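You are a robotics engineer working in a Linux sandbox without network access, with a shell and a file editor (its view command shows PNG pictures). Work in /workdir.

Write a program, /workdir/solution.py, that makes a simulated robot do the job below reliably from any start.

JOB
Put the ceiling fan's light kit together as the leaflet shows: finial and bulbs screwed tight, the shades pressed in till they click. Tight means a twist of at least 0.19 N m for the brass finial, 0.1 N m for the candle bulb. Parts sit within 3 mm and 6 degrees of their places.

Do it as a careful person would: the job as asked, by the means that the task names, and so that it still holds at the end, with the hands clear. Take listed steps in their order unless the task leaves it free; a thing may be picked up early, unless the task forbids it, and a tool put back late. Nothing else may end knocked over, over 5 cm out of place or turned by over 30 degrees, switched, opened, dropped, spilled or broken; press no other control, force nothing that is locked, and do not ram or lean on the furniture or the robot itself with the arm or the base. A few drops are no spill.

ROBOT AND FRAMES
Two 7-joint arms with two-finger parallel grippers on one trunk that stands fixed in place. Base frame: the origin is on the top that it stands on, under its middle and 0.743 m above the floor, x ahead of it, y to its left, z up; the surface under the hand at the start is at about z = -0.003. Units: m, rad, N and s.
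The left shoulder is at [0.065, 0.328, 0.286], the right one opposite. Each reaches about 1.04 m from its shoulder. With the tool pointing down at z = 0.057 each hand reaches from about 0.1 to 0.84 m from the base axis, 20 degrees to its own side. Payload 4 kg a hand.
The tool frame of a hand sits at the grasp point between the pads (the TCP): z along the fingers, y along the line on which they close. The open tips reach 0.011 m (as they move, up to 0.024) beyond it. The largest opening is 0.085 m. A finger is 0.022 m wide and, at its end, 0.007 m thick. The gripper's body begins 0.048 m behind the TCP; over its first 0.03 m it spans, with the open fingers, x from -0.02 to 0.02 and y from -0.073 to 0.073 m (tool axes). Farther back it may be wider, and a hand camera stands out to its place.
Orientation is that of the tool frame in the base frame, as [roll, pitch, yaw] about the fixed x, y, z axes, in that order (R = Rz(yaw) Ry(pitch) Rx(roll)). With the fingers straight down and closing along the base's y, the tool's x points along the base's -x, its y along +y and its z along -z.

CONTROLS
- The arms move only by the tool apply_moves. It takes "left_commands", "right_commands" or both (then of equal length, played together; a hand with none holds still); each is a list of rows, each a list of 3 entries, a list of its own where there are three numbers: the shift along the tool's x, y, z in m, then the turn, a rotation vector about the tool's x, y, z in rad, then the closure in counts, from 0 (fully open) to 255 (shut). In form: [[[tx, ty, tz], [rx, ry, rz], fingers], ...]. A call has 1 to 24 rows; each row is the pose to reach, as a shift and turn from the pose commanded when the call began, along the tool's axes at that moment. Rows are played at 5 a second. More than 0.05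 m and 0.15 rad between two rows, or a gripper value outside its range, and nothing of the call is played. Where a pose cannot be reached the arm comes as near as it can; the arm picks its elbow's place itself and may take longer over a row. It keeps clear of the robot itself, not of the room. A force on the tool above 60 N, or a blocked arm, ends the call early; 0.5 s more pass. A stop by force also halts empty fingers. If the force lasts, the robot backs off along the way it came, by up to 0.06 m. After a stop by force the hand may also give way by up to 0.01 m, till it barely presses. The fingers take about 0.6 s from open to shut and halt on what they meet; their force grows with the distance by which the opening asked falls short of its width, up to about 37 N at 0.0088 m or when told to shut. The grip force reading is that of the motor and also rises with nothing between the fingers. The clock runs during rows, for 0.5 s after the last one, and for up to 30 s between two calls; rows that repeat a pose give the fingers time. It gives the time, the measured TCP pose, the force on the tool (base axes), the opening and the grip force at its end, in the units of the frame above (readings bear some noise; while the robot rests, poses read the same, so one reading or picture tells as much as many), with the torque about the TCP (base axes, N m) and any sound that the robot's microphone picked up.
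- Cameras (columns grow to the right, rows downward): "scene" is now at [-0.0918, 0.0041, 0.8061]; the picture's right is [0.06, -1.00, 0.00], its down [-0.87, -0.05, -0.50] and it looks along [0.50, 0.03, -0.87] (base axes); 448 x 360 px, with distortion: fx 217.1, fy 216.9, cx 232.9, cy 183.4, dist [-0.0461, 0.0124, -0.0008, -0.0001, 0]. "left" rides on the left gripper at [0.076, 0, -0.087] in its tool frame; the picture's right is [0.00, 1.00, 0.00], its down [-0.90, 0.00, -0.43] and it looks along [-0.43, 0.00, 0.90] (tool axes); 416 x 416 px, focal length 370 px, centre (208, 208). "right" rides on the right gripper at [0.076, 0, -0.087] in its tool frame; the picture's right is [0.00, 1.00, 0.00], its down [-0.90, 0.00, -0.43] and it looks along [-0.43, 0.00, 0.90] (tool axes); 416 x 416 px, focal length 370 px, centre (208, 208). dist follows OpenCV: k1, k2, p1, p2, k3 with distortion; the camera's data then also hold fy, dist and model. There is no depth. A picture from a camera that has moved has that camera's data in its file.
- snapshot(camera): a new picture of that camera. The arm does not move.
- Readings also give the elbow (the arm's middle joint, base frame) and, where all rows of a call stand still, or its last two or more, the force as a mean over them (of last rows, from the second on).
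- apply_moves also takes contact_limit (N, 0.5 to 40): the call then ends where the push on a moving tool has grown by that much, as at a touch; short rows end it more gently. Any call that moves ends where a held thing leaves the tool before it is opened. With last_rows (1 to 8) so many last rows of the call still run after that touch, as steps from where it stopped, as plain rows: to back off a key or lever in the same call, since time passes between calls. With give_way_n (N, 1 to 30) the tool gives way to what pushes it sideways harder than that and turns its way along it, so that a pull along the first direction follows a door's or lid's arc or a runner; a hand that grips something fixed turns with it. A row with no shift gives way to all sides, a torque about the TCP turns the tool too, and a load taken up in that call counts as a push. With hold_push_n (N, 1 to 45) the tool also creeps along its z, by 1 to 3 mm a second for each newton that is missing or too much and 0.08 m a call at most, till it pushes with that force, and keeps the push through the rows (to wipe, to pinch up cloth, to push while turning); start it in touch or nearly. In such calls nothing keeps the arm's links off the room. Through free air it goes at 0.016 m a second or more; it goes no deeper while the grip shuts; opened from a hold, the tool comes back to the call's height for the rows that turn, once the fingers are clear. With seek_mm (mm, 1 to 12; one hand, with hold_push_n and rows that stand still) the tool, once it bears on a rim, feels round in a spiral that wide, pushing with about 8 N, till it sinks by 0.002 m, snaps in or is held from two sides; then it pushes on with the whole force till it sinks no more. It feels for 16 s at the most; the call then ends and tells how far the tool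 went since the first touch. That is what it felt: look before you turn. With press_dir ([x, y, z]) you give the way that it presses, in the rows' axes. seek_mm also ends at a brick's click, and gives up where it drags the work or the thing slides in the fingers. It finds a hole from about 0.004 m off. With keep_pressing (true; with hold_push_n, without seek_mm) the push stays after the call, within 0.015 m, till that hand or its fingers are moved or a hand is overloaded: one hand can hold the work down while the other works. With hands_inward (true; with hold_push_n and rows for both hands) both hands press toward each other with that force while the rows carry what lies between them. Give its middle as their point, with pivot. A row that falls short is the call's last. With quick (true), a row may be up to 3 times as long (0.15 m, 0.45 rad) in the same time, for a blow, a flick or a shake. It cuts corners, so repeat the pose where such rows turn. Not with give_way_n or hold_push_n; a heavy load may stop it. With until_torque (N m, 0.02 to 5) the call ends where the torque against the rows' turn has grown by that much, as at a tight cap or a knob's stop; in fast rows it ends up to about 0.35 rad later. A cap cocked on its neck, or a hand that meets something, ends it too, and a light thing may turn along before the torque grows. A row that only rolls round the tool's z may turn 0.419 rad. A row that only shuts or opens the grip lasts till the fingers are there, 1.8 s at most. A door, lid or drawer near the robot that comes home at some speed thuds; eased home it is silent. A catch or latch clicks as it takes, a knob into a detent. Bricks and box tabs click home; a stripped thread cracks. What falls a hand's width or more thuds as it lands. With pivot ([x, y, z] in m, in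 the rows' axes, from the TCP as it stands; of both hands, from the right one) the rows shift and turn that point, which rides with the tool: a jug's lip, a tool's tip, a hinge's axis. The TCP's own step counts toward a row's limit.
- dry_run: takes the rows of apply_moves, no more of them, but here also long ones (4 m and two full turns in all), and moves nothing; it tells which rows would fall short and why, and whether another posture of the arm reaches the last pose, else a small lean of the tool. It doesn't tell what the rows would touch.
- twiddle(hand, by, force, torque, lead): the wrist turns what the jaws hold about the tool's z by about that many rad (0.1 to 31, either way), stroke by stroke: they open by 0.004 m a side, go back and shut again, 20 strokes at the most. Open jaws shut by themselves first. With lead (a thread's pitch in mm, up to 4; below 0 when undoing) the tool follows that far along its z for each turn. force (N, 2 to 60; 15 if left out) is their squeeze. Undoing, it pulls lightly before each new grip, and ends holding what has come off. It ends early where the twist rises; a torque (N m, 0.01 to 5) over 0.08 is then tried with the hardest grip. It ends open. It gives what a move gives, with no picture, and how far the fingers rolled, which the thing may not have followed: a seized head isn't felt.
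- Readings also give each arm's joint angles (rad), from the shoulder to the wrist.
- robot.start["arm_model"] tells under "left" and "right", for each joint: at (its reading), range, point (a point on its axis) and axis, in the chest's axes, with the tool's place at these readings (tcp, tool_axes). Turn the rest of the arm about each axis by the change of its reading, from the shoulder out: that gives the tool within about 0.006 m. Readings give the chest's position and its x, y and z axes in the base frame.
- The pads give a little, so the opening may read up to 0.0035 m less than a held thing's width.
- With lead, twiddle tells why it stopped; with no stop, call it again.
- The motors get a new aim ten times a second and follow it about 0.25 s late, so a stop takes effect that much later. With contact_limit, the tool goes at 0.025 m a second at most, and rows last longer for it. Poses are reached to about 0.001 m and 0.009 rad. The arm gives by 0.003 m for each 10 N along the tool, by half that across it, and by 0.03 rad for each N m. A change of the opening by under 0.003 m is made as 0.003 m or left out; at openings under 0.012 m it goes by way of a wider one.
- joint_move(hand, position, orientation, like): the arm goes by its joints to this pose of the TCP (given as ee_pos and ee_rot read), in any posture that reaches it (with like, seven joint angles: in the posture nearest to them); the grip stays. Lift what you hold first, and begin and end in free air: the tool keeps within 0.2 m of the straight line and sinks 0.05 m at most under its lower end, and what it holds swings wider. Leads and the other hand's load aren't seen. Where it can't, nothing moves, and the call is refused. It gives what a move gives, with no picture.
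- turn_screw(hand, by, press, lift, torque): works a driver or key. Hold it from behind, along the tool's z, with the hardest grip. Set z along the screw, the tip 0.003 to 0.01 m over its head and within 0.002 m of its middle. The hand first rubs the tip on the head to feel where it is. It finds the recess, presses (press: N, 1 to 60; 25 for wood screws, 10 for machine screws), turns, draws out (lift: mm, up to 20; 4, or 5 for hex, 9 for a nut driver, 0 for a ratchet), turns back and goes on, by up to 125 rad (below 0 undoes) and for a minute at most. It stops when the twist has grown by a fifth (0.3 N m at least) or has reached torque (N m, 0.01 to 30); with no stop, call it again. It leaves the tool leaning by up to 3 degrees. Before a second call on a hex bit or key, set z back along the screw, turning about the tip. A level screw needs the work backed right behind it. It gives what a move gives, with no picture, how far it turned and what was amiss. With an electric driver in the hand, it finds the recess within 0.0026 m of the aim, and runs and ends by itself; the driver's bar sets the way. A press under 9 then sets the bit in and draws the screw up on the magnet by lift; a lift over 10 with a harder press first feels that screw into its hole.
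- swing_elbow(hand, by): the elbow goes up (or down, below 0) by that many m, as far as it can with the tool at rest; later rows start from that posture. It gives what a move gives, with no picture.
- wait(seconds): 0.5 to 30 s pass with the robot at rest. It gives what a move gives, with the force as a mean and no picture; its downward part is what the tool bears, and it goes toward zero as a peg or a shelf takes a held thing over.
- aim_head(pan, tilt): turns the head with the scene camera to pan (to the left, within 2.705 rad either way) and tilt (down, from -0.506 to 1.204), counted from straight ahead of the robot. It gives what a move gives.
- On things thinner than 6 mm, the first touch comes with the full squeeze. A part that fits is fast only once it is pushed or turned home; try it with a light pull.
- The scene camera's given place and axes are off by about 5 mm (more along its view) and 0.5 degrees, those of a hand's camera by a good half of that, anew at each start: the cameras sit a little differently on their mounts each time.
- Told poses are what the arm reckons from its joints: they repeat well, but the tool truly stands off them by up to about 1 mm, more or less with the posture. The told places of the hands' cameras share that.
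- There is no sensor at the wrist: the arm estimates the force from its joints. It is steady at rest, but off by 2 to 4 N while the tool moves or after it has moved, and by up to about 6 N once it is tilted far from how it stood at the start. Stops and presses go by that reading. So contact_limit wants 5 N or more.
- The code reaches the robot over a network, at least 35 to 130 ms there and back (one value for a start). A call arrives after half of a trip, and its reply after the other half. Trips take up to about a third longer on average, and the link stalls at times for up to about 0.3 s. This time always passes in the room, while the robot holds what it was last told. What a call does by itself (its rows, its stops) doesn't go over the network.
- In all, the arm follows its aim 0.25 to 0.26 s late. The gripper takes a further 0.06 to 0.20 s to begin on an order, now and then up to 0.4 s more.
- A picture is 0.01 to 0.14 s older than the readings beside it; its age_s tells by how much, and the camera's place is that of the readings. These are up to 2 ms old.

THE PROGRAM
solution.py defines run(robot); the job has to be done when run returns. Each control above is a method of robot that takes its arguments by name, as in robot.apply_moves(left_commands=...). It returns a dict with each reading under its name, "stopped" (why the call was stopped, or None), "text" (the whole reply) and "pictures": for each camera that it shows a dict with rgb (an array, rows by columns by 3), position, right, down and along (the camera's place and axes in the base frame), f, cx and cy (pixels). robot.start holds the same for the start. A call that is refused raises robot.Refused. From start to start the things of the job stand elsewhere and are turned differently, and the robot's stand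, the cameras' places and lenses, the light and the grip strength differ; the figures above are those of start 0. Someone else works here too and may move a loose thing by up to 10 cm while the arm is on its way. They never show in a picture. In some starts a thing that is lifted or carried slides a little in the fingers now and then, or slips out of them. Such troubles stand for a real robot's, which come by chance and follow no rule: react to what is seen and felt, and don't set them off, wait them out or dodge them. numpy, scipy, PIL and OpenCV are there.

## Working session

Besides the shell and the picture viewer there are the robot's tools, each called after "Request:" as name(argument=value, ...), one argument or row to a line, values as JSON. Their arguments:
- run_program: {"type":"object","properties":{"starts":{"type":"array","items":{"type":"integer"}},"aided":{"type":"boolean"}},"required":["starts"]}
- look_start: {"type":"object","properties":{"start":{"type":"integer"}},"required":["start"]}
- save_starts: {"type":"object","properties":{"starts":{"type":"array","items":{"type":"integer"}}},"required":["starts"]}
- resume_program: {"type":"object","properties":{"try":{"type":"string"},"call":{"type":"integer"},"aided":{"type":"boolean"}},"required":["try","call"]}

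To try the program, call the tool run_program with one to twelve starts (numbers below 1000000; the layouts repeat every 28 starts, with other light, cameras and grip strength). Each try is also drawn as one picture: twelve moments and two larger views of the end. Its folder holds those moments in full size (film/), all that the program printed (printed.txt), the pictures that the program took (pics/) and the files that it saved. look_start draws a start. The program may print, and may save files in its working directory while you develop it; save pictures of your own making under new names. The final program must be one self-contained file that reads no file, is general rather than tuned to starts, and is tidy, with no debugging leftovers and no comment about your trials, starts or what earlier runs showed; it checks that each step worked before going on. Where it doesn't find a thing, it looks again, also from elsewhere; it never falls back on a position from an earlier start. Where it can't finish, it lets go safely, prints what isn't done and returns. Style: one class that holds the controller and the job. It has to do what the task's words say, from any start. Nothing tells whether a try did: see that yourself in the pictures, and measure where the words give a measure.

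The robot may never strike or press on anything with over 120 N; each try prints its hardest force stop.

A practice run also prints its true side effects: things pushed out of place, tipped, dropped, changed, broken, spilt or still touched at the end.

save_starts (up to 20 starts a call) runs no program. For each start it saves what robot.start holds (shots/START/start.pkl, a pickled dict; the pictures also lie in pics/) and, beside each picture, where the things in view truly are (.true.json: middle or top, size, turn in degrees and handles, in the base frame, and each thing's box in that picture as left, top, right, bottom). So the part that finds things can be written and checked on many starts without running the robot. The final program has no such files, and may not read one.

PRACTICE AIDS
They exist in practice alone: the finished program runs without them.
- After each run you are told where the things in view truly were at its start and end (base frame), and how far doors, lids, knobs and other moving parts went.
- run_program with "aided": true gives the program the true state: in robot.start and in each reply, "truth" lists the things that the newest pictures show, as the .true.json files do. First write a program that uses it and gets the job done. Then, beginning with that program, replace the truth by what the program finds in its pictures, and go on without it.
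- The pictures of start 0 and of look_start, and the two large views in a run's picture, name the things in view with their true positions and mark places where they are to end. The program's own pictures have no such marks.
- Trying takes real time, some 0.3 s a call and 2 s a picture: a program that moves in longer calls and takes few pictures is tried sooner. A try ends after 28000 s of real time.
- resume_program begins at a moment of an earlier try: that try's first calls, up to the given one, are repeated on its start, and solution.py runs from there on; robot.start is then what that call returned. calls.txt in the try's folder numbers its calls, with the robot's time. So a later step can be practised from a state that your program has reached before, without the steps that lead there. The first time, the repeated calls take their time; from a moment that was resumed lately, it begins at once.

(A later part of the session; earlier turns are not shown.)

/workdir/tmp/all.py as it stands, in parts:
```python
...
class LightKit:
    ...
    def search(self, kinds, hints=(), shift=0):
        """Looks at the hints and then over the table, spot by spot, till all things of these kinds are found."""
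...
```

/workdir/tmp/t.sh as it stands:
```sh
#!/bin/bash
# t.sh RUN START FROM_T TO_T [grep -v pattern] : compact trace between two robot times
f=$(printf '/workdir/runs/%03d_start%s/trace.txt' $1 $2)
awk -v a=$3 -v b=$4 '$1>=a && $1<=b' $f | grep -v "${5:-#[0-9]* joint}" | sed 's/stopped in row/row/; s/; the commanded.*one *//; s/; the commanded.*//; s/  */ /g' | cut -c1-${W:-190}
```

View /workdir/tmp/v.png

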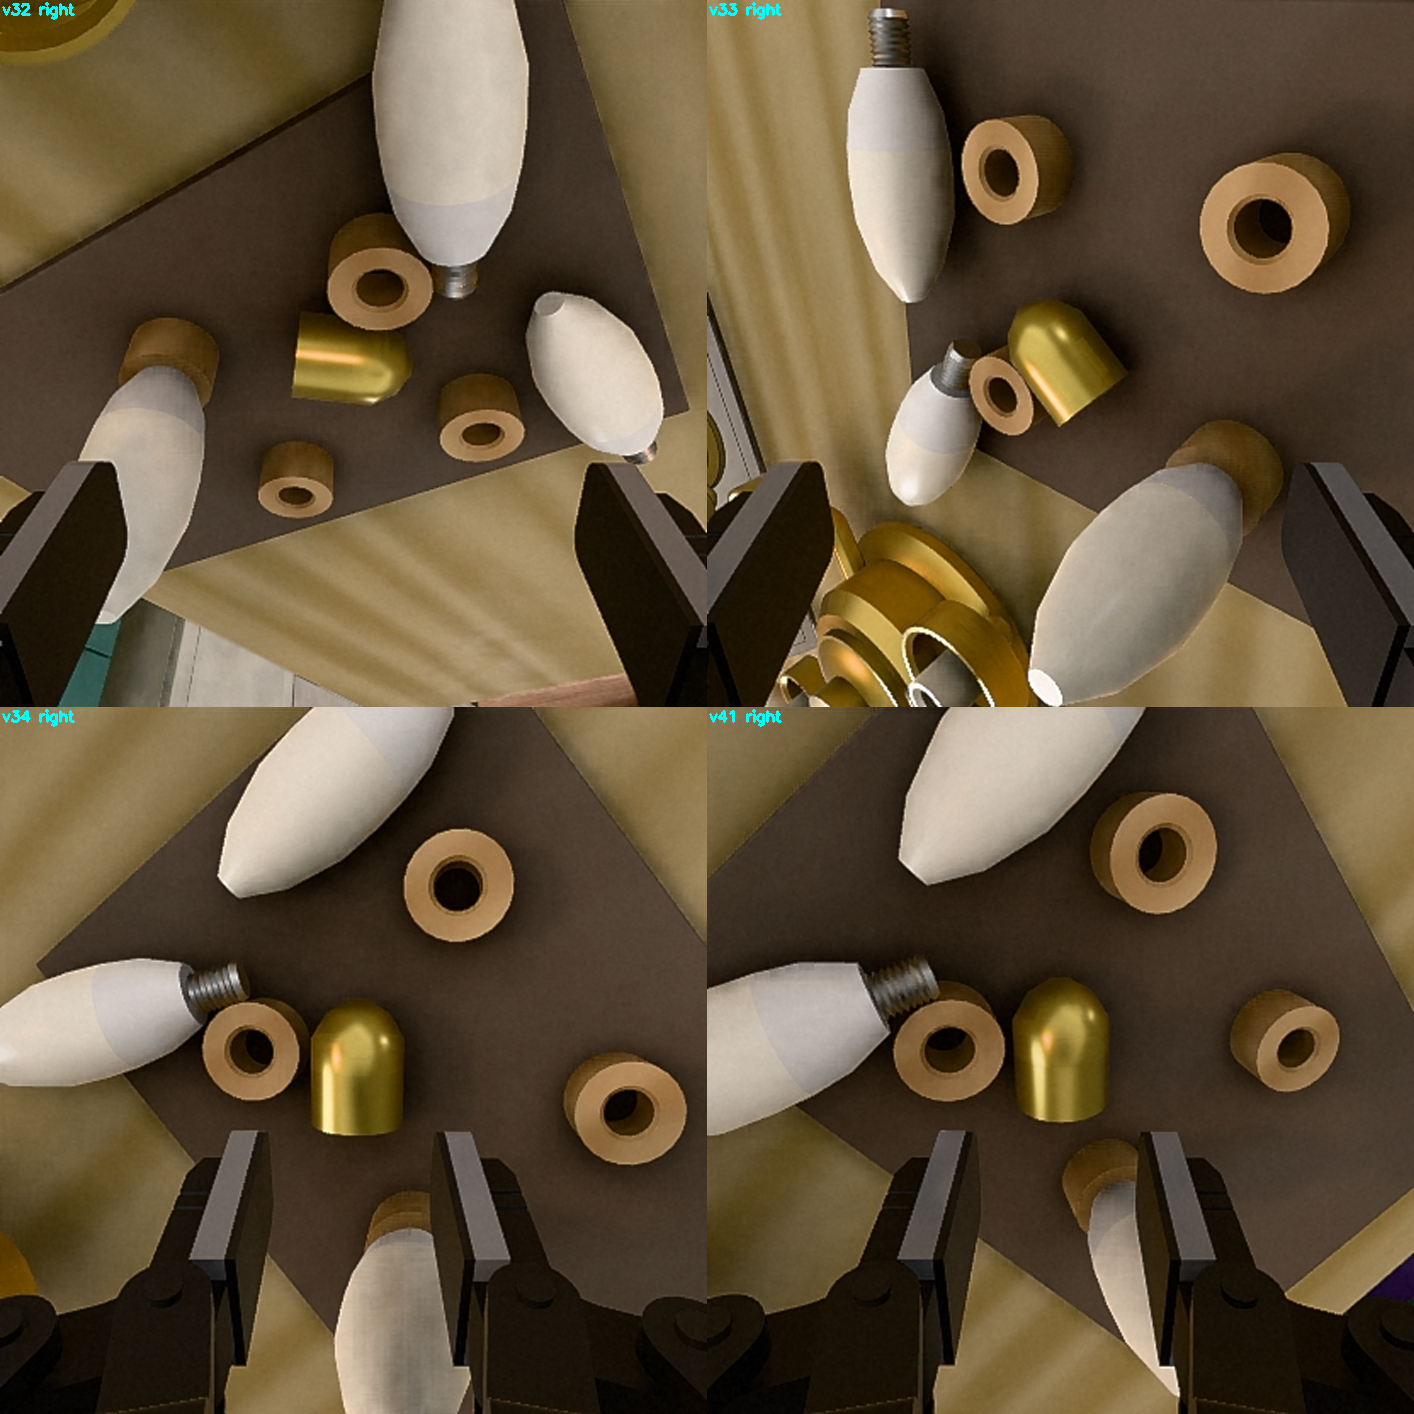

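```bash
cd /workdir && grep -n "no clear way" runs/052_start26/trace.txt | head -2; awk '/fetch <finial/{f=1} f' runs/052_start26/trace.txt | grep -v '#[0-9]* \(joint\|apply\)\|fitter\|withdraw\|take_stock\|snap\|refit\| off ' | sed 's/stopped in row/row/; s/; the commanded.*//; s/  */ /g' | cut -c1-150 | head -56
```

```text
390: 569.4   126  !put_down RuntimeError('there is no clear way for the right arm')
406: 589.8   127  !put_down RuntimeError('there is no clear way for the right arm')
 268.7 82 >fetch <finial [ 0.7631 -0.1972 0.0071] [0.67 0.74 0.03] 0.53>
 268.7 82 plans <finial [ 0.7631 -0.1972 0.0071] [0.67 0.74 0.03] 0.53> 0 []
 282.9 85 found <bulb [ 0.719 -0.1353 0.0143] [-0.86 0.52 0.05] 0.83>
 282.9 85 found <bulb [ 0.8155 -0.1381 0.0147] [-1. 0.03 0.04] 0.81>
 282.9 86 plans <finial [ 0.7636 -0.1966 0.0101] [0.65 0.74 0.17] 0.70> 2 [plan(-39.5 right direct=True z=[ 0.01 0.21 -0.98] lean=90)]
 318.8 86 !fetch RuntimeError('the fingers did not get round the finial')
 318.8 86 >let_go right 0.0320
 349.1 86 STEP at call 130 scale 1.013 table -0.0084
 349.1 86 >search [finial] [[ 0.7515 -0.2091 0.0101] [ 0.8607 -0.1463 0.0114]] [-0.0311 0.0163]
 358.4 93 found <finial [ 0.762 -0.1979 0.0097] [ 0.69 0.73 -0.03] 0.60>
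 366.8 93 >fetch <finial [ 0.762 -0.1979 0.0097] [ 0.69 0.73 -0.03] 0.60>
 366.8 93 plans <finial [ 0.762 -0.1979 0.0097] [ 0.69 0.73 -0.03] 0.60> 2 [plan(-37.8 right direct=False z=[-0.02 0.34 -0.94] lean=105)]
 381.7 94 plans <finial [ 0.7634 -0.1961 0.0102] [0.71 0.7 0.01] 0.72> 2 [plan(-42.7 right direct=False z=[ 0.1 0.28 -0.95] lean=105)]
 396.7 94 !fetch RuntimeError('the fingers did not get round the finial')
 396.7 94 >let_go right 0.0324
 418.8 94 STEP at call 157 scale 1.013 table -0.0084
 418.8 94 >search [finial] [[ 0.7509 -0.2087 0.0101] [ 0.7515 -0.2091 0.0101]] [ 0.0153 -0.0141]
 425.5 100 found <finial [ 0.7663 -0.1958 0.0087] [0.63 0.68 0.38] 0.55>
 434.0 100 >fetch <finial [ 0.7663 -0.1958 0.0087] [0.63 0.68 0.38] 0.55>
 434.0 101 plans <finial [ 0.7663 -0.1958 0.0087] [0.63 0.68 0.38] 0.55> 2 [plan(-37.3 right direct=True z=[ 0.27 -0.09 -0.96] lean=75)]
 450.0 101 plans <finial [ 0.7675 -0.1932 0.0102] [ 0.74 0.68 -0.01] 0.70> 2 [plan(-50.1 right direct=False z=[ 0.38 -0.04 -0.93] lean=105)]
 469.6 102 !fetch RuntimeError('the fingers did not get round the finial')
 469.6 102 >let_go right 0.0316
 497.6 102 STEP at call 186 scale 1.013 table -0.0084
 497.6 102 >search [finial] [[ 0.7544 -0.2052 0.01 ] [ 0.7509 -0.2087 0.0101]] [0.0317 0.0132]
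 504.4 112 found <board [ 0.795 -0.2372 -0.0028] [-0.99 0.17 0. ] 0.69>
 504.4 112 found <board [ 0.8026 -0.1921 -0.0031] [ 0.99 -0.17 0. ] 0.58>
 504.4 115 found <bulb [ 0.7465 -0.1326 0.0126] [-0.84 0.54 0.08] 0.77>
 504.4 115 found <bulb [ 0.845 -0.1399 0.0131] [-0.99 0.12 0.03] 0.74>
 504.4 115 found <bulb [ 0.7563 -0.247 0.0423] [0.03 0.01 1. ] 0.74>
 504.4 120 found <finial [ 0.7861 -0.1958 0.008 ] [ 0.74 0.67 -0. ] 0.65>
 525.2 120 >fetch <finial [ 0.7861 -0.1958 0.008 ] [ 0.74 0.67 -0. ] 0.65>
 525.2 121 plans <finial [ 0.7861 -0.1958 0.008 ] [ 0.74 0.67 -0. ] 0.65> 0 []
 541.2 122 plans <finial [ 0.7867 -0.1947 0.0116] [0.79 0.61 0. ] 0.75> 0 []
 541.2 122 plans <bulb [ 0.7474 -0.1321 0.0152] [-0.85 0.53 0.05] 0.83> 6 [plan(17.4 right direct=True z=[ 0.32 -0.19 -0.93] lean=65)]
 541.2 122 plans <bulb [ 0.8451 -0.139 0.015 ] [-0.99 0.1 0.04] 0.81> 8 [plan(13.2 right direct=True z=[ 0.66 -0.16 -0.73] lean=45)]
 541.2 123 plans <bulb [ 0.7563 -0.247 0.0423] [0.03 0.01 1. ] 0.74> 4 [plan(20.6 right direct=True z=[ 0.3 -0.1 -0.95] lean=20)]
 541.2 123 >fetch <bulb [ 0.7563 -0.247 0.0423] [0.03 0.01 1. ] 0.74>
 541.2 124 plans <bulb [ 0.7563 -0.247 0.0423] [0.03 0.01 1. ] 0.74> 2 [plan(20.5 right direct=True z=[ 0.29 -0.14 -0.95] lean=20)]
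 558.7 125 plans <bulb [ 0.7558 -0.2452 0.0425] [ 0.01 -0.01 1. ] 0.82> 2 [plan(21.4 right direct=True z=[-0.01 0.01 -1. ] lean=0)]
 569.4 125 >put_down right
 569.4 126 plans <bulb [ 0.3264 -0.0024 0.0128] [1. 0. 0.] 0.00> 17 [plan(15.3 left direct=True z=[-0.26 -0. -0.97] lean=75)]
 569.4 126 !put_down RuntimeError('there is no clear way for the right arm')
 589.8 126 STEP at call 218 scale 1.013 table -0.0084
 589.8 126 >put_down right
 589.8 127 plans <bulb [ 0.3263 -0.0028 0.0123] [1. 0. 0.] 0.00> 18 [plan(15.7 right direct=True z=[-0.26 -0. -0.97] lean=75)]
 589.8 127 !put_down RuntimeError('there is no clear way for the right arm')
 609.5 127 STEP at call 225 scale 1.013 table -0.0084
 609.5 127 >put_down right
 609.5 128 plans <bulb [ 0.2966 -0.0028 0.0119] [1. 0. 0.] 0.00> 6 [plan(17.0 left direct=True z=[-0.57 -0. -0.82] lean=55)]
 609.5 128 !put_down RuntimeError('there is no clear way for the right arm')
 621.8 128 STEP at call 231 scale 1.013 table -0.0084
 621.8 128 >put_down right
 621.8 129 plans <bulb [0.2363 0.0277 0.0121] [1. 0. 0.] 0.00> 5 [plan(18.4 left direct=True z=[-0.42 -0. -0.91] lean=65)]
 621.8 129 !put_down RuntimeError('there is no clear way for the right arm')
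 634.5 129 STEP at call 237 scale 1.013 table -0.0084
```

```bash
cd /workdir && grep  'finial\|STEP\|!' runs/052_start110/trace.txt | grep -v 'refit.*True\|STEP' | sed 's/stopped in row/row/; s/; the commanded.*//; s/  */ /g' | cut -c1-140 | head -80
```

```text
 92.1 45 found no finial
 129.2 63 found no finial
 158.0 67 found no finial
 175.9 70 found no finial
 194.0 75 found no finial
 213.8 81 found <finial [ 0.1517 -0.1352 0.0096] [-0.01 1. 0.03] 0.47>
 374.0 93 >fetch <finial [ 0.1517 -0.1352 0.0096] [-0.01 1. 0.03] 0.47>
 374.0 93 plans <finial [ 0.1517 -0.1352 0.0096] [-0.01 1. 0.03] 0.47> 0 []
 391.1 94 refit <finial [ 0.1517 -0.1352 0.0096] [-0.01 1. 0.03] 0.47> [v38 v39] False
 391.1 96 found no finial
 391.1 96 >search [finial] [[ 0.1518 -0.1529 0.0091] [ 0.7276 -0.3162 -0.0008]] [0.0208 0.0173]
 407.9 102 found no finial
 435.4 109 found no finial
 458.5 113 found <finial [ 0.1677 -0.148 0.0072] [ 0.99 -0.13 -0.01] 0.46>
 464.4 113 >fetch <finial [ 0.1677 -0.148 0.0072] [ 0.99 -0.13 -0.01] 0.46>
 464.4 114 plans <finial [ 0.1677 -0.148 0.0072] [ 0.99 -0.13 -0.01] 0.46> 0 []
 482.6 114 refit <finial [ 0.1677 -0.148 0.0072] [ 0.99 -0.13 -0.01] 0.46> [v46 v47] False
 482.6 116 found <finial [ 0.1538 -0.1041 0.0083] [-0.04 -0.99 -0.14] 0.49>
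 482.6 116 >fetch <finial [ 0.1538 -0.1041 0.0083] [-0.04 -0.99 -0.14] 0.49>
 482.6 116 plans <finial [ 0.1538 -0.1041 0.0083] [-0.04 -0.99 -0.14] 0.49> 0 []
 509.1 117 refit <finial [ 0.1538 -0.1041 0.0083] [-0.04 -0.99 -0.14] 0.49> [v48 v49] False
 509.1 119 found no finial
 509.1 119 >search [finial] [[ 0.1544 -0.0866 0.0108] [ 0.1502 -0.1456 0.0073]] [-0.0082 -0.0416]
 521.0 125 found no finial
 542.6 129 found no finial
 565.0 133 found no finial
 583.3 136 found no finial
 603.1 140 found no finial
 618.4 142 found no finial
 636.4 147 found no finial
 652.1 153 found no finial
 674.3 156 found no finial
 691.8 162 found no finial
 723.2 168 found no finial
 750.3 169 >search [finial] [[ 0.1544 -0.0866 0.0108] [ 0.1502 -0.1456 0.0073]] [ 0.0004 -0.0425]
 760.7 174 found <finial [ 0.1247 -0.3279 0.0163] [-0.06 -0.03 1. ] 0.46>
 772.0 174 >fetch <finial [ 0.1247 -0.3279 0.0163] [-0.06 -0.03 1. ] 0.46>
 772.0 174 plans <finial [ 0.1247 -0.3279 0.0163] [-0.06 -0.03 1. ] 0.46> 1 [plan(4.4 right direct=True z=[-0.61 0.29 -0.74] lean=45)]
 799.3 175 refit <finial [ 0.1247 -0.3279 0.0163] [-0.06 -0.03 1. ] 0.46> [v76 v77] False
 799.3 177 found no finial
 799.3 177 >search [finial] [[ 0.1257 -0.3274 -0.0013] [ 0.1544 -0.0866 0.0108]] [-0.0299 -0.0154]
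 813.5 181 found no finial
 832.1 186 found no finial
 851.5 191 found no finial
 869.7 195 found <finial [ 0.7613 -0.1969 0.0109] [0.68 0.73 0.03] 0.53>
 876.9 195 >fetch <finial [ 0.7613 -0.1969 0.0109] [0.68 0.73 0.03] 0.53>
 876.9 195 plans <finial [ 0.7613 -0.1969 0.0109] [0.68 0.73 0.03] 0.53> 4 [plan(-35.1 right direct=False z=[ 0.01 0.38 -0.93] lean=105)]
 888.6 196 plans <finial [ 0.762 -0.1976 0.0108] [0.7 0.71 0.02] 0.65> 4 [plan(-35.1 right direct=True z=[ 0.2 -0.17 -0.97] lean=90)]
 891.1 196 !call Refused('it found no way there; nothing moved')
 893.6 196 !fetch RuntimeError('the right arm was stopped: stopped (right hand): the held thing left the tool
 912.9 197 >fetch <finial [ 0.762 -0.1976 0.0108] [0.7 0.71 0.02] 0.65>
 912.9 197 plans <finial [ 0.762 -0.1976 0.0108] [0.7 0.71 0.02] 0.65> 4 [plan(-37.4 right direct=True z=[ 0.2 -0.17 -0.97] lean=90)]
 926.2 198 refit <finial [ 0.762 -0.1976 0.0108] [0.7 0.71 0.02] 0.65> [v90 v91] False
 926.2 206 found <finial [ 0.7836 -0.192 0.0099] [0.77 0.64 0.03] 0.67>
 926.2 206 >fetch <finial [ 0.7836 -0.192 0.0099] [0.77 0.64 0.03] 0.67>
 926.2 206 plans <finial [ 0.7836 -0.192 0.0099] [0.77 0.64 0.03] 0.67> 4 [plan(-33.3 right direct=True z=[ 0.11 -0.08 -0.99] lean=90)]
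 945.8 207 plans <finial [ 0.7831 -0.192 0.01 ] [0.75 0.66 0.01] 0.69> 4 [plan(-34.2 right direct=True z=[ 0.18 -0.19 -0.97] lean=90)]
 964.2 207 !fetch RuntimeError('the fingers did not get round the finial')
 987.3 208 >search [finial] [[ 0.7695 -0.2035 0.0102] [ 0.7496 -0.2102 0.0105]] [0.0114 0.0261]
 996.2 211 found <finial [ 0.7819 -0.1903 0.0111] [0.74 0.68 0.03] 0.50>
1003.5 211 >fetch <finial [ 0.7819 -0.1903 0.0111] [0.74 0.68 0.03] 0.50>
1003.5 212 plans <finial [ 0.7819 -0.1903 0.0111] [0.74 0.68 0.03] 0.50> 3 [plan(-35.9 right direct=False z=[ 0.13 0.29 -0.95] lean=105)]
1016.6 213 plans <finial [ 0.7829 -0.191 0.0105] [0.76 0.65 0.01] 0.67> 2 [plan(-34.8 right direct=False z=[ 0.12 0.27 -0.95] lean=105)]
1038.7 213 !fetch RuntimeError('the fingers did not get round the finial')
1062.8 213 >search [finial] [[ 0.7692 -0.2023 0.0103] [ 0.7695 -0.2035 0.0102]] [-0.0191 -0.0035]
1071.4 217 found <finial [ 0.781 -0.1877 0.0058] [0.75 0.61 0.27] 0.46>
1078.7 217 >fetch <finial [ 0.781 -0.1877 0.0058] [0.75 0.61 0.27] 0.46>
1078.7 217 plans <finial [ 0.781 -0.1877 0.0058] [0.75 0.61 0.27] 0.46> 0 []
1096.0 218 plans <finial [ 0.7812 -0.1869 0.0075] [ 0.76 0.65 -0. ] 0.54> 2 [plan(-56.8 right direct=False z=[ 0.04 0.35 -0.94] lean=105)]
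1111.1 219 >search [finial] [[ 0.7678 -0.1984 0.0075] [ 0.7692 -0.2023 0.0103]] [-0.0502 -0.0254]
1129.1 223 found no finial
1143.4 227 found <finial [ 0.7755 -0.1946 0.0122] [-0.72 -0.6 0.35] 0.54>
1150.7 227 >fetch <finial [ 0.7755 -0.1946 0.0122] [-0.72 -0.6 0.35] 0.54>
1150.7 227 plans <finial [ 0.7755 -0.1946 0.0122] [-0.72 -0.6 0.35] 0.54> 1 [plan(-12.9 right direct=True z=[ 0.48 -0.12 -0.87] lean=55)]
1162.7 228 refit <finial [ 0.7755 -0.1946 0.0122] [-0.72 -0.6 0.35] 0.54> [v113 v114] False
1162.7 230 found <finial [ 0.7825 -0.1896 0.0106] [0.76 0.65 0.02] 0.69>
1162.7 230 >fetch <finial [ 0.7825 -0.1896 0.0106] [0.76 0.65 0.02] 0.69>
1162.7 230 plans <finial [ 0.7825 -0.1896 0.0106] [0.76 0.65 0.02] 0.69> 3 [plan(-36.4 right direct=False z=[ 0.04 0.37 -0.93] lean=105)]
1179.5 231 plans <finial [ 0.7827 -0.1897 0.0104] [0.76 0.65 0.02] 0.69> 3 [plan(-41.3 right direct=False z=[ 0.04 0.37 -0.93] lean=105)]
1190.4 231 >search [finial] [[ 0.7693 -0.2012 0.0101] [ 0.7883 -0.1841 0.006 ]] [-0.0124 0.0063]
```

```bash
cd /workdir && W=200 tmp/t.sh 52 110 884 897 xxx; echo; W=200 tmp/t.sh 52 26 450 476 'refit\|plans'; echo;  W=150 tmp/t.sh 52 110 120 130 '#'
```

```text
 886.9 196 #268 joint r [0.7353, -0.2516, 0.1982] dq 0.04 q[-0.23 0.82 -0.04 1.32 -0.97 0.96 1.19] 
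 888.6 196 #269 joint r [0.7346, -0.2524, 0.0775] dq 0.03 q[-0.23 1. -0.03 1.37 -1.13 0.86 1.46] 
 888.6 196 snap right v87 [ 0.763 -0.294 0.182] [-0. 0.5 -0.87]
 888.6 196 refit <board [ 0.7725 -0.2391 -0.0034] [-0.99 0.1 0. ] 0.64> [v86 v87] True
 888.6 196 refit <bulb [ 0.7348 -0.2501 0.0438] [ 0. -0. 1.] 0.75> [v86 v87] True
 888.6 196 refit <bulb [ 0.8142 -0.1313 0.0146] [-1. 0.06 0.04] 0.77> [v86 v87] True
 888.6 196 refit <bulb [ 0.734 -0.1123 0.0151] [-0.8 0.59 0.07] 0.76> [v86 v87] True
 888.6 196 refit <finial [ 0.7619 -0.1976 0.0108] [0.7 0.71 0.01] 0.65> [v86 v87] True
 888.6 196 refit <finial [ 0.762 -0.1976 0.0108] [0.7 0.71 0.02] 0.65> [v86 v87] True
 888.6 196 plans <finial [ 0.762 -0.1976 0.0108] [0.7 0.71 0.02] 0.65> 4 [plan(-35.1 right direct=True z=[ 0.2 -0.17 -0.97] lean=90)]
 891.1 196 #271 apply r [0.7358, -0.2539, 0.0804] F[-1.1, -2.3, 2.3] M-0.1 w0.0323 rows2 
 891.1 196 !call Refused('it found no way there; nothing moved')
 893.6 196 #272 joint r [0.7949, -0.2567, 0.0934] dq 0.59 q[-0.15 1. 0.04 1.29 -1.22 0.75 0.99] stopped (right hand): the held thing left the tool
 893.6 196 !fetch RuntimeError('the right arm was stopped: stopped (right hand): the held thing left the tool')
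 893.6 196 >take_stock
 893.6 196 >withdraw
 893.6 196 >let_go right 0.0307
 895.0 196 #273 apply r [0.795, -0.2565, 0.0931] F[0.4, -0.4, -0.2] M0.19 w0.0296 rows2 
 896.6 196 #274 apply r [0.7655, -0.2896, 0.1346] F[-1.5, -0.8, -0.3] M-0.09 w0.0296 rows5 

 450.0 101 #165 joint r [0.7731, -0.2505, 0.0815] dq 0.03 q[-0.15 1.32 0.03 0.46 -0.68 1.48 0.21] 
 450.0 101 snap right v41 [ 0.848 -0.307 0.149] [-0.41 0.57 -0.71]
 452.2 101 #167 apply r [0.7733, -0.2504, 0.082] F[-0.2, -0.8, 0.7] M-0.21 w0.0316 rows2 
 456.2 101 #168 joint r [0.9817, -0.1517, 0.2626] dq 0.03 q[ 0.04 1.1 -0.01 0.88 -1.77 0.44 0.28] 
 460.0 101 #169 joint r [0.7357, -0.1922, 0.0825] dq 0.09 q[ 0.23 0.88 -0.06 1.31 -2.81 -0.61 0.28] 
 460.0 101 snap right v42 [ 0.652 -0.242 0.144] [ 0.62 0.27 -0.73]
 461.1 102 #171 apply r [0.7406, -0.1934, 0.0676] F[-0.1, -0.5, 0.0] M-0.14 w0.0316 rows1 
 463.2 102 #172 apply r [0.7521, -0.1945, 0.0432] F[-1.4, -1.4, 1.8] M0.21 w0.0316 rows9 row 8 (right hand): the force on the tool changed by as much as was asked
 463.2 102 off [-6. 0.5 16.9]
 463.9 102 #173 apply r [0.738, -0.1913, 0.0666] F[-1.2, -1.2, -0.8] M-0.07 w0.032 rows1 
 463.9 102 off [-1.5 0.9 -0.7]
 466.2 102 #174 apply r [0.7513, -0.1936, 0.0426] F[-0.5, -0.4, 0.8] M-0.13 w0.0316 rows10 row 9 (right hand): the force on the tool changed by as much as was asked
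 466.2 102 off [-5.5 0. 16.8]
 467.1 102 #175 apply r [0.7409, -0.1947, 0.068] F[-0.8, -0.8, 0.8] M-0.17 w0.0316 rows1 
 467.1 102 off [-1.2 0.3 -0.5]
 469.6 102 #176 apply r [0.757, -0.1958, 0.0414] F[-0.4, -1.3, -0.6] M0.07 w0.0316 rows10 row 10 (right hand): the force on the tool changed by as much as was asked
 469.6 102 off [-2.4 0.7 14.5]
 469.6 102 !fetch RuntimeError('the fingers did not get round the finial')
 469.6 102 >take_stock
 469.6 102 >withdraw
 469.6 102 >let_go right 0.0316
 470.6 102 #177 apply r [0.7568, -0.1957, 0.0416] F[-0.4, -1.4, -0.6] M0.07 w0.0316 rows2 
 472.1 102 #178 apply r [0.7337, -0.1939, 0.0968] F[0.4, -1.3, -1.0] M-0.07 w0.032 rows5 

 126.6 45 snap right v12 [ 0.699 -0.124 0.445] [ 0.22 -0.16 -0.96]
 129.2 45 snap right v13 [ 0.801 -0.433 0.4 ] [-0. 0.5 -0.87]
 129.2 54 found <board [ 0.7735 -0.2378 -0.0023] [-0.99 0.1 0. ] 0.59>
 129.2 55 found <cover [ 0.7286 -0.316 0.0096] [0.01 0.03 1. ] 0.71>
 129.2 60 found <bulb [ 0.7259 -0.1255 0.0153] [-0.84 0.54 0.1 ] 0.68>
 129.2 60 found <bulb [ 0.8436 -0.2614 0.0154] [ 0.59 -0.81 0. ] 0.67>
 129.2 60 found <bulb [ 0.8146 -0.1469 0.0148] [-1. 0.04 -0.01] 0.66>
 129.2 60 found <bulb [ 0.7365 -0.2503 0.0442] [-0.01 0.03 1. ] 0.62>
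 129.2 63 found no finial
```

```bash
cd /workdir && cat > tmp/ws.py <<'E'
import glob,re,sys,collections
rows=[]
for f in sorted(glob.glob('runs/0[45]*_start*/trace.txt')):
    if int(f[5:8])<int(sys.argv[1]): continue
    L=open(f).read().splitlines(); i=0
    while i<len(L):
        if '>fetch' in L[i]:
            j=i+1; w=None; res='ok'; n=0; stops=0; ap=0
            while j<len(L) and not re.search('STEP|>set_in|>put_down|>take_stock|>fetch',L[j]):
                m=re.search(r'plans <(\w+).*plan\((\S+) (\w+) direct=(\w+).*lean=(\d+)',L[j])
                if m: w=m.groups(); n+=1
                if '!fetch' in L[j]: res=L[j].split("'")[1][:40]
                if 'as much as was asked' in L[j]: stops+=1
                j+=1
            if w and n>=2 and (res!='ok' or j<len(L) and re.search('>set_in|>put_down',L[j])): rows.append((float(w[1]),w[0],w[3],w[4],stops,res,f[5:-10]))
            i=j
        else: i+=1
rows.sort()
for r in rows:
    if (r[0]<-3 or r[5]!='ok') and not (r[1]=='finial' and r[6].startswith('052') and r[0]<-30): print(*r)
print(len(rows))
E
python3 tmp/ws.py 44
```

```text
-21.0 finial False 120 0 ok 052_start54
-11.1 bulb False 90 0 ok 052_start45
-10.0 bulb False 105 0 ok 045_start112
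-8.5 bulb True 65 0 ok 052_start54
-7.9 bulb False 105 0 ok 044_start28
-7.9 finial False 135 0 ok 044_start57
-7.8 finial False 135 0 ok 046_start29
-7.5 finial False 135 0 ok 044_start1
-6.3 finial False 105 0 ok 049_start21
-5.7 bulb False 90 0 ok 044_start4
-3.9 bulb True 65 0 ok 045_start146
-3.8 finial False 120 0 ok 045_start146
-3.6 finial False 120 0 ok 045_start118
-3.5 finial False 120 0 ok 044_start6
-3.4 bulb False 105 0 ok 044_start31
-3.1 bulb True 75 0 ok 046_start32
2.5 bulb True 55 3 the fingers did not get round the bulb 044_start6
3.8 bulb True 65 3 the fingers did not get round the bulb 044_start6
5.6 bulb True 55 3 the fingers did not get round the bulb 044_start6
6.5 bulb True 55 3 the fingers did not get round the bulb 044_start6
7.0 bulb True 65 3 the fingers did not get round the bulb 044_start6
7.2 bulb True 65 3 the fingers did not get round the bulb 044_start6
7.9 bulb True 55 3 the fingers did not get round the bulb 044_start6
8.7 bulb True 55 3 the fingers did not get round the bulb 044_start6
9.3 bulb True 45 3 the fingers did not get round the bulb 044_start6
13.4 bulb True 55 3 the fingers did not get round the bulb 044_start6
13.6 bulb True 45 3 the fingers did not get round the bulb 044_start6
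14.1 bulb True 55 3 the fingers did not get round the bulb 044_start6
15.1 shade True 65 0 the shade is not between the fingers 045_start124
16.1 bulb True 20 0 the bulb is not between the fingers 052_start48
16.1 bulb True 65 3 the fingers did not get round the bulb 052_start48
16.4 bulb True 55 3 the fingers did not get round the bulb 044_start6
20.9 shade True 14 0 the shade is not between the fingers 049_start18
597
```

```bash
cd /workdir && for s in 48 54 82 151; do grep -h '!' runs/052_start$s/trace.txt | grep -v Refused | cut -c1-110 | sed "s/^/$s /"; done; t=$(grep '!check_fitter' runs/052_start48/trace.txt | head -1 | awk '{print $1}'); W=170 tmp/t.sh 52 48 $(echo "$t-75"|bc) $(echo "$t+25"|bc) '#[0-9]* joint\|snap\| off '
```

```text
48  582.4    88  !check_fitter RuntimeError('the fitter is not where it was')
48  582.4    88  !set_in RuntimeError('the fitter is not where it was')
48 1245.7   141  !fetch RuntimeError('the fingers did not get round the bulb')
48 1338.7   164  !move RuntimeError('the bulb is not between the fingers')
48 1338.7   164  !fetch RuntimeError('the bulb is not between the fingers')
54  337.2    89  !fetch RuntimeError('the fingers did not get round the finial')
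54 1272.5   152  !check_fitter RuntimeError('the fitter is not where it was')
54 1272.5   152  !set_in RuntimeError('the fitter is not where it was')
54 1354.0   157   !check_fitter RuntimeError('the fitter is not where it was')
54 1354.0   157   !hold_fitter RuntimeError('the fitter is not where it was')
54 1354.0   157  !screw RuntimeError('the fitter is not where it was')
82  321.3    88  !fetch RuntimeError('the fingers did not get round the finial')
82  402.9    97  !fetch RuntimeError('the fingers did not get round the finial')
82 1553.5   170  !set_in RuntimeError('the shade did not stay in its seat')
151 1420.0   135  !set_in RuntimeError('the shade did not stay in its seat')bash: bc: command not found
bash: bc: command not found
awk: cmd. line:1: joint\|snap\|
awk: cmd. line:1:      ^ backslash not last character on line
```

```bash
cd /workdir; W=160 tmp/t.sh 52 48 470 610 '#[0-9]* joint\|snap\| off \|refit <[bsf][uoh]\|plans'
```

```text
 472.7 83 #174 apply r [0.5276, 0.023, 0.0953] F[0.5, 2.0, 0.1] M-0.06 w0.0396 rows14 
 478.4 83 #175 apply r [0.5267, 0.0229, 0.0938] F[0.1, 0.8, 0.3] M-0.03 w0.0255 rows20 
 480.1 83 #176 apply r [0.5267, 0.0229, 0.0939] F[-0.2, 1.5, 0.3] M-0.01 w0.0396 rows2 
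 485.0 83 #177 apply r [0.5268, 0.0236, 0.0944] F[0.5, 2.6, -0.2] M0.01 w0.0396 rows14 
 490.9 83 #178 apply r [0.5266, 0.0232, 0.0925] F[0.6, 2.4, 0.5] M0.03 w0.0255 rows20 
 492.1 83 #179 apply r [0.5265, 0.0232, 0.0926] F[0.1, 2.2, 1.7] M0.02 w0.0396 rows2 
 497.0 83 #180 apply r [0.5277, 0.0232, 0.0927] F[-0.3, -0.1, 0.2] M0.01 w0.0396 rows14 
 502.9 83 #181 apply r [0.5266, 0.0233, 0.0912] F[0.1, 0.9, -0.4] M0.07 w0.0255 rows20 
 504.3 83 #182 apply r [0.5266, 0.0233, 0.0912] F[-0.1, 1.9, -0.3] M0.04 w0.0389 rows2 
 509.3 83 #183 apply r [0.5273, 0.0234, 0.0914] F[-0.4, 1.4, 0.3] M0.04 w0.0389 rows14 
 511.9 83 #184 apply r [0.527, 0.023, 0.0911] F[1.2, 0.3, 0.2] M-0.38 w0.026 rows20 row 8 (right hand): the torque grew by the amount asked
 513.1 83 #185 apply r [0.5265, 0.0236, 0.091] F[0.1, 1.8, 1.4] M0.01 w0.0389 rows2 
 514.6 83 #186 apply r [0.5269, 0.0225, 0.0914] F[0.3, 2.0, 0.2] M-0.07 w0.0389 rows4 
 516.5 83 #187 apply r [0.5265, 0.0236, 0.0909] F[3.4, 1.5, 0.1] M-0.5 w0.0255 rows24 row 5 (right hand): the torque grew by the amount asked
 516.5 83 >let_go right 0.0392
 517.9 83 #188 apply r [0.5253, 0.0243, 0.0907] F[0.0, 4.3, -0.4] M0.01 w0.0396 rows2 
 519.3 83 #189 apply r [0.5244, 0.0243, 0.151] F[0.8, 1.0, -1.1] M-0.01 w0.0396 rows4 
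 519.3 83 >let_go left 0.0641
 520.5 83 #190 apply l [0.5674, 0.1149, 0.0447] F[-0.4, -0.9, 0.2] M0.05 w0.0644 rows2 
 522.1 83 #191 apply l [0.5858, 0.1539, 0.087] F[-0.4, -0.2, 1.6] M0.0 w0.0644 rows5 
 534.7 84 #195 apply l [0.5637, 0.1192, 0.1257] F[0.5, -0.7, 3.3] M0.08 w0.0851 rows2 
 543.2 84 fitter <fitter [0.523 0.023 0.0415] [0.43 0.9 0. ] 0.71> [v48 v49] [-0.8 -0.6 0.6] [ 0.8 0.6 -0.5]
 543.2 85 gauge <finial [0.5231 0.0228 0.0781] [-0.01 0.01 1. ] 0.68> None [v48 v49] -> True
 543.2 85 STEP at call 198 scale 0.994 table -0.0083
 543.2 86 >fetch <bulb [0.4631 0.1098 0.0087] [0.63 0.77 0.04] 0.78>
 556.4 88 #203 apply l [0.507, 0.1412, 0.1106] F[-0.7, -0.6, 0.3] M-0.06 w0.0368 rows2 
 558.9 88 #206 apply l [0.4841, 0.1404, 0.06] F[-1.5, -1.9, 1.3] M0.19 w0.0368 rows1 
 561.5 88 #207 apply l [0.4699, 0.1206, 0.0213] F[-0.4, -2.2, 1.4] M0.22 w0.0368 rows10 
 562.7 88 #208 apply l [0.4701, 0.1207, 0.0215] F[-0.4, -2.1, 2.0] M0.24 w0.0315 rows2 
 564.3 88 #209 apply l [0.4696, 0.121, 0.0827] F[0.5, 0.9, -0.9] M0.09 w0.0315 rows5 
 564.3 88 >set_in left
 582.4 88 #212 apply r [0.5523, -0.151, 0.2551] F[-2.8, -0.1, -0.3] M0.07 w0.0851 rows2 
 582.4 88 !check_fitter RuntimeError('the fitter is not where it was')
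 582.4 88 !set_in RuntimeError('the fitter is not where it was')
 582.4 88 >take_stock
 582.4 88 >withdraw
 583.5 88 #214 apply l [0.5627, 0.119, 0.2126] F[1.0, -2.1, 0.3] M0.08 w0.0315 rows1 
 605.2 89 refit <fitter [0.523 0.023 0.0415] [0.43 0.9 0. ] 0.71> [v54 v55] False
 605.2 94 found <fitter [0.5425 0.0015 0.0431] [0.17 0.99 0. ] 0.76>
```

```bash
cd /workdir && grep 'fitter <\|!\|>screw\|>set_in\|>press' runs/052_start54/trace.txt | awk '$1>1100 && $1<1420' | sed 's/  */ /g' | cut -c1-150
```

```text
1107.2 145 fitter <fitter [ 0.566 -0.0952 0.0435] [0.79 0.61 0. ] 0.67> [v85] [-0. 0. -0.2]
1125.3 147 fitter <fitter [ 0.5658 -0.0947 0.0426] [0.79 0.61 0. ] 0.72> [v86 v87 v88] [ 0.1 -0.1 0.2] [-0.3 0.2 -0.1] [ 0.2 -0.1 -0. ]
1130.4 148 fitter <fitter [ 0.5657 -0.0951 0.043 ] [0.79 0.61 0. ] 0.73> [v89] [ 0. 0. -0.]
1133.2 148 fitter <fitter [ 0.5657 -0.0951 0.043 ] [0.79 0.61 0. ] 0.75> [v90] [ 0. 0. -0.]
1133.2 148 >screw bulb 2
1151.9 149 fitter <fitter [ 0.5658 -0.0936 0.0426] [0.79 0.61 0. ] 0.62> [v91] [-0. -0. 0.1]
1168.1 150 fitter <fitter [ 0.5659 -0.0962 0.043 ] [0.79 0.61 0. ] 0.72> [v92] [-0. 0. -0.]
1240.5 150 fitter <fitter [ 0.5674 -0.0956 0.0426] [0.8 0.6 0. ] 0.70> [v93 v94] [-0.1 -0. 0.3] [ 0.1 0. -0.2]
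1259.1 152 >set_in right
1272.5 152 !check_fitter RuntimeError('the fitter is not where it was')
1272.5 152 !set_in RuntimeError('the fitter is not where it was')
1304.9 153 >set_in right
1322.6 153 fitter <fitter [ 0.5571 -0.096 0.0433] [0.89 0.46 0. ] 0.70> [v101] [-0. -0. -0.1]
1330.6 155 fitter <fitter [ 0.5563 -0.0965 0.0432] [0.89 0.46 0. ] 0.70> [v102 v103 v104] [-0.1 -0.3 -0. ] [-0. 0.6 -0.3] [ 0.2 -0.3 0.3]
1335.3 156 fitter <fitter [ 0.5562 -0.0969 0.0434] [0.89 0.46 0. ] 0.71> [v105] [ 0. 0. -0.1]
1338.9 156 fitter <fitter [ 0.5562 -0.0969 0.0434] [0.89 0.46 0. ] 0.71> [v106] [-0. -0. -0.1]
1338.9 156 >screw bulb 1
1354.0 157 !check_fitter RuntimeError('the fitter is not where it was')
1354.0 157 !hold_fitter RuntimeError('the fitter is not where it was')
1354.0 157 !screw RuntimeError('the fitter is not where it was')
1404.4 168 fitter <fitter [ 0.5654 -0.1143 0.043 ] [0.93 0.37 0. ] 0.65> [v110 v111] [-0.2 -0.1 0.3] [ 0.2 0.1 -0.3]
1404.4 169 >screw bulb 1
1412.9 169 fitter <fitter [ 0.5654 -0.1138 0.0428] [0.93 0.37 0. ] 0.63> [v112] [-0. -0. 0.]
```

```bash
cd /workdir && W=150 tmp/t.sh 52 48 543 583 ' off \|plans\|gauge'; echo; W=150 tmp/t.sh 52 54 1240 1273 ' off \|plans\|gauge\|refit\|apply'; echo;  W=150 tmp/t.sh 52 54 1336 1355 ' off \|plans\|gauge\|refit'
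```

```text
 543.2 84 #197 joint l [0.4993, 0.1066, 0.1485] dq 0.02 q[-0.01 0.65 0.02 1.96 -1.23 0.94 -2.03] 
 543.2 84 snap left v49 [0.416 0.174 0.193] [ 0.5 -0.69 -0.52]
 543.2 84 fitter <fitter [0.523 0.023 0.0415] [0.43 0.9 0. ] 0.71> [v48 v49] [-0.8 -0.6 0.6] [ 0.8 0.6 -0.5]
 543.2 85 STEP at call 198 scale 0.994 table -0.0083
 543.2 86 >fetch <bulb [0.4631 0.1098 0.0087] [0.63 0.77 0.04] 0.78>
 548.6 87 #199 joint l [0.4685, 0.1801, 0.0991] dq 0.01 q[-0.06 0.74 -0.01 1.75 -0.68 1.06 -2.26] 
 548.6 87 snap left v50 [0.415 0.257 0.169] [ 0.21 -0.66 -0.72]
 554.1 87 #201 joint l [0.507, 0.1411, 0.1107] dq 0.02 q[ 0.23 0.76 -0.02 1.44 -0.26 1.16 -0.74] 
 554.1 87 snap left v51 [0.589 0.2 0.169] [-0.57 -0.41 -0.72]
 554.1 87 refit <bulb [0.462 0.1114 0.0091] [0.62 0.78 0.05] 0.59> [v50 v51] True
 554.1 87 refit <bulb [0.4608 0.1106 0.0078] [0.62 0.78 0.03] 0.59> [v50 v51] True
 556.4 88 #203 apply l [0.507, 0.1412, 0.1106] F[-0.7, -0.6, 0.3] M-0.06 w0.0368 rows2 
 557.9 88 #204 joint l [0.4909, 0.1456, 0.0711] dq 0.00 q[ 0.09 0.87 0. 1.51 -0.52 1.17 -0.69] 
 557.9 88 snap left v52 [0.561 0.234 0.102] [-0.53 -0.67 -0.52]
 557.9 88 refit <bulb [0.4612 0.1111 0.0081] [0.62 0.78 0.05] 0.68> [v50 v51 v52] True
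 558.9 88 #206 apply l [0.4841, 0.1404, 0.06] F[-1.5, -1.9, 1.3] M0.19 w0.0368 rows1 
 561.5 88 #207 apply l [0.4699, 0.1206, 0.0213] F[-0.4, -2.2, 1.4] M0.22 w0.0368 rows10 
 562.7 88 #208 apply l [0.4701, 0.1207, 0.0215] F[-0.4, -2.1, 2.0] M0.24 w0.0315 rows2 
 564.3 88 #209 apply l [0.4696, 0.121, 0.0827] F[0.5, 0.9, -0.9] M0.09 w0.0315 rows5 
 564.3 88 >set_in left
 574.6 88 #210 joint l [0.5626, 0.119, 0.2115] dq 0.05 q[-0.12 0.71 -0.05 1.61 -1.02 1.19 2.24] 
 581.0 88 #211 joint r [0.5523, -0.151, 0.2551] dq 0.02 q[-0.01 0.4 -0.02 1.74 -0.78 0.91 0.1 ] 
 582.4 88 #212 apply r [0.5523, -0.151, 0.2551] F[-2.8, -0.1, -0.3] M0.07 w0.0851 rows2 
 582.4 88 snap right v53 [ 0.606 -0.228 0.323] [-0.22 0.66 -0.72]
 582.4 88 !check_fitter RuntimeError('the fitter is not where it was')
 582.4 88 !set_in RuntimeError('the fitter is not where it was')
 582.4 88 >take_stock
 582.4 88 >withdraw

1240.5 150 #461 joint r [0.5435, -0.2249, 0.1569] dq 0.02 q[-0.2 0.92 -0.02 1.27 -0.65 1.54 0.62] 
1240.5 150 snap right v94 [ 0.643 -0.264 0.201] [-0.69 0.5 -0.52]
1240.5 150 fitter <fitter [ 0.5674 -0.0956 0.0426] [0.8 0.6 0. ] 0.70> [v93 v94] [-0.1 -0. 0.3] [ 0.1 0. -0.2]
1240.5 151 STEP at call 462 scale 1.013 table -0.0071
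1240.5 151 >fetch <bulb [ 0.6528 -0.1746 0.0058] [0.4 0.92 0.08] 0.69>
1243.1 151 #463 joint r [0.6712, -0.2418, 0.1475] dq 0.01 q[-0.17 0.92 -0. 1.13 -0.68 1.27 0.39] 
1244.1 151 #464 joint r [0.6708, -0.2433, 0.0977] dq 0.02 q[-0.18 0.99 -0.02 1.17 -0.69 1.18 0.45] 
1244.1 151 snap right v95 [ 0.746 -0.299 0.165] [-0.41 0.56 -0.71]
1246.2 151 #466 joint r [0.7101, -0.0948, 0.156] dq 0.01 q[ 0.04 1.06 0. 0.86 -0.76 1.33 0.06] 
1249.3 151 #467 joint r [0.6762, -0.1559, 0.1191] dq 0.01 q[ 0.28 1.02 -0.01 0.81 0.03 1.38 0.34] 
1249.3 151 snap right v96 [ 0.743 -0.108 0.2 ] [-0.4 -0.29 -0.87]
1252.8 152 #470 joint r [0.664, -0.1273, 0.0801] dq 0.00 q[0.48 1.19 0. 0.62 0.32 1.56 0.6 ] 
1252.8 152 snap right v97 [ 0.701 -0.031 0.132] [-0.22 -0.7 -0.67]
1259.1 152 >set_in right
1265.1 152 #476 joint r [0.725, -0.1633, 0.2765] dq 0.04 q[ 0.09 0.73 -0.03 0.98 -0.32 1.15 2.27] 
1267.8 152 #477 joint r [0.5154, -0.0313, 0.2308] dq 0.04 q[ 0.04 0.87 -0.04 1.38 -1.01 1.51 2.3 ] 
1271.3 152 #478 joint l [0.5159, 0.06, 0.2674] dq 0.01 q[ 0.4 0.4 0. 1.53 -0.29 1.01 -2.15] 
1272.5 152 snap left v98 [0.485 0.156 0.326] [ 0.21 -0.66 -0.72]
1272.5 152 !check_fitter RuntimeError('the fitter is not where it was')
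1272.5 152 !set_in RuntimeError('the fitter is not where it was')
1272.5 152 >take_stock
1272.5 152 >withdraw

1337.3 156 #505 apply r [0.4971, 0.0002, 0.1187] F[-1.6, -4.3, 1.0] M0.46 w0.0432 rows2 
1338.9 156 #506 apply r [0.4524, 0.0338, 0.1405] F[-0.6, -4.5, 0.8] M0.44 w0.0432 rows5 
1338.9 156 snap left v106 [ 0.567 -0.088 0.426] [-0.16 0.21 -0.96]
1338.9 156 fitter <fitter [ 0.5562 -0.0969 0.0434] [0.89 0.46 0. ] 0.71> [v106] [-0. -0. -0.1]
1338.9 156 has_dropped <bulb [ 0.5126 -0.0124 0.0935] [-0.01 0.01 1. ] 0.68> 1 -> True
1338.9 156 STEP at call 507 scale 1.013 table -0.0071
1338.9 156 >screw bulb 1
1338.9 156 >hold_fitter 1 [ 0.5123 -0.0122 0.1129] 0.0459
1342.9 156 #508 joint l [0.3261, 0.4917, 0.4518] dq 0.03 q[-0.52 -0.1 0.03 1.5 0. 1.6 0.3 ] 
1344.1 156 #509 apply r [0.4527, 0.0334, 0.14] F[-0.7, -4.5, 0.8] M0.44 w0.0652 rows2 
1350.0 156 #510 joint r [0.6129, -0.5462, 0.1828] dq 0.05 q[-0.18 0.93 -0.04 0.89 0.44 1.55 -0.79] 
1354.0 156 #511 joint r [0.6102, -0.2292, 0.0905] dq 0.01 q[-0.2 1.02 -0.01 1.23 -0.73 1.33 -0.85] 
1354.0 156 snap right v107 [ 0.632 -0.342 0.098] [-0.19 0.92 -0.34]
1354.0 157 !check_fitter RuntimeError('the fitter is not where it was')
1354.0 157 !hold_fitter RuntimeError('the fitter is not where it was')
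1354.0 157 !screw RuntimeError('the fitter is not where it was')
1354.0 157 >take_stock
1354.0 157 >withdraw
1354.0 157 >let_go right 0.0652
```

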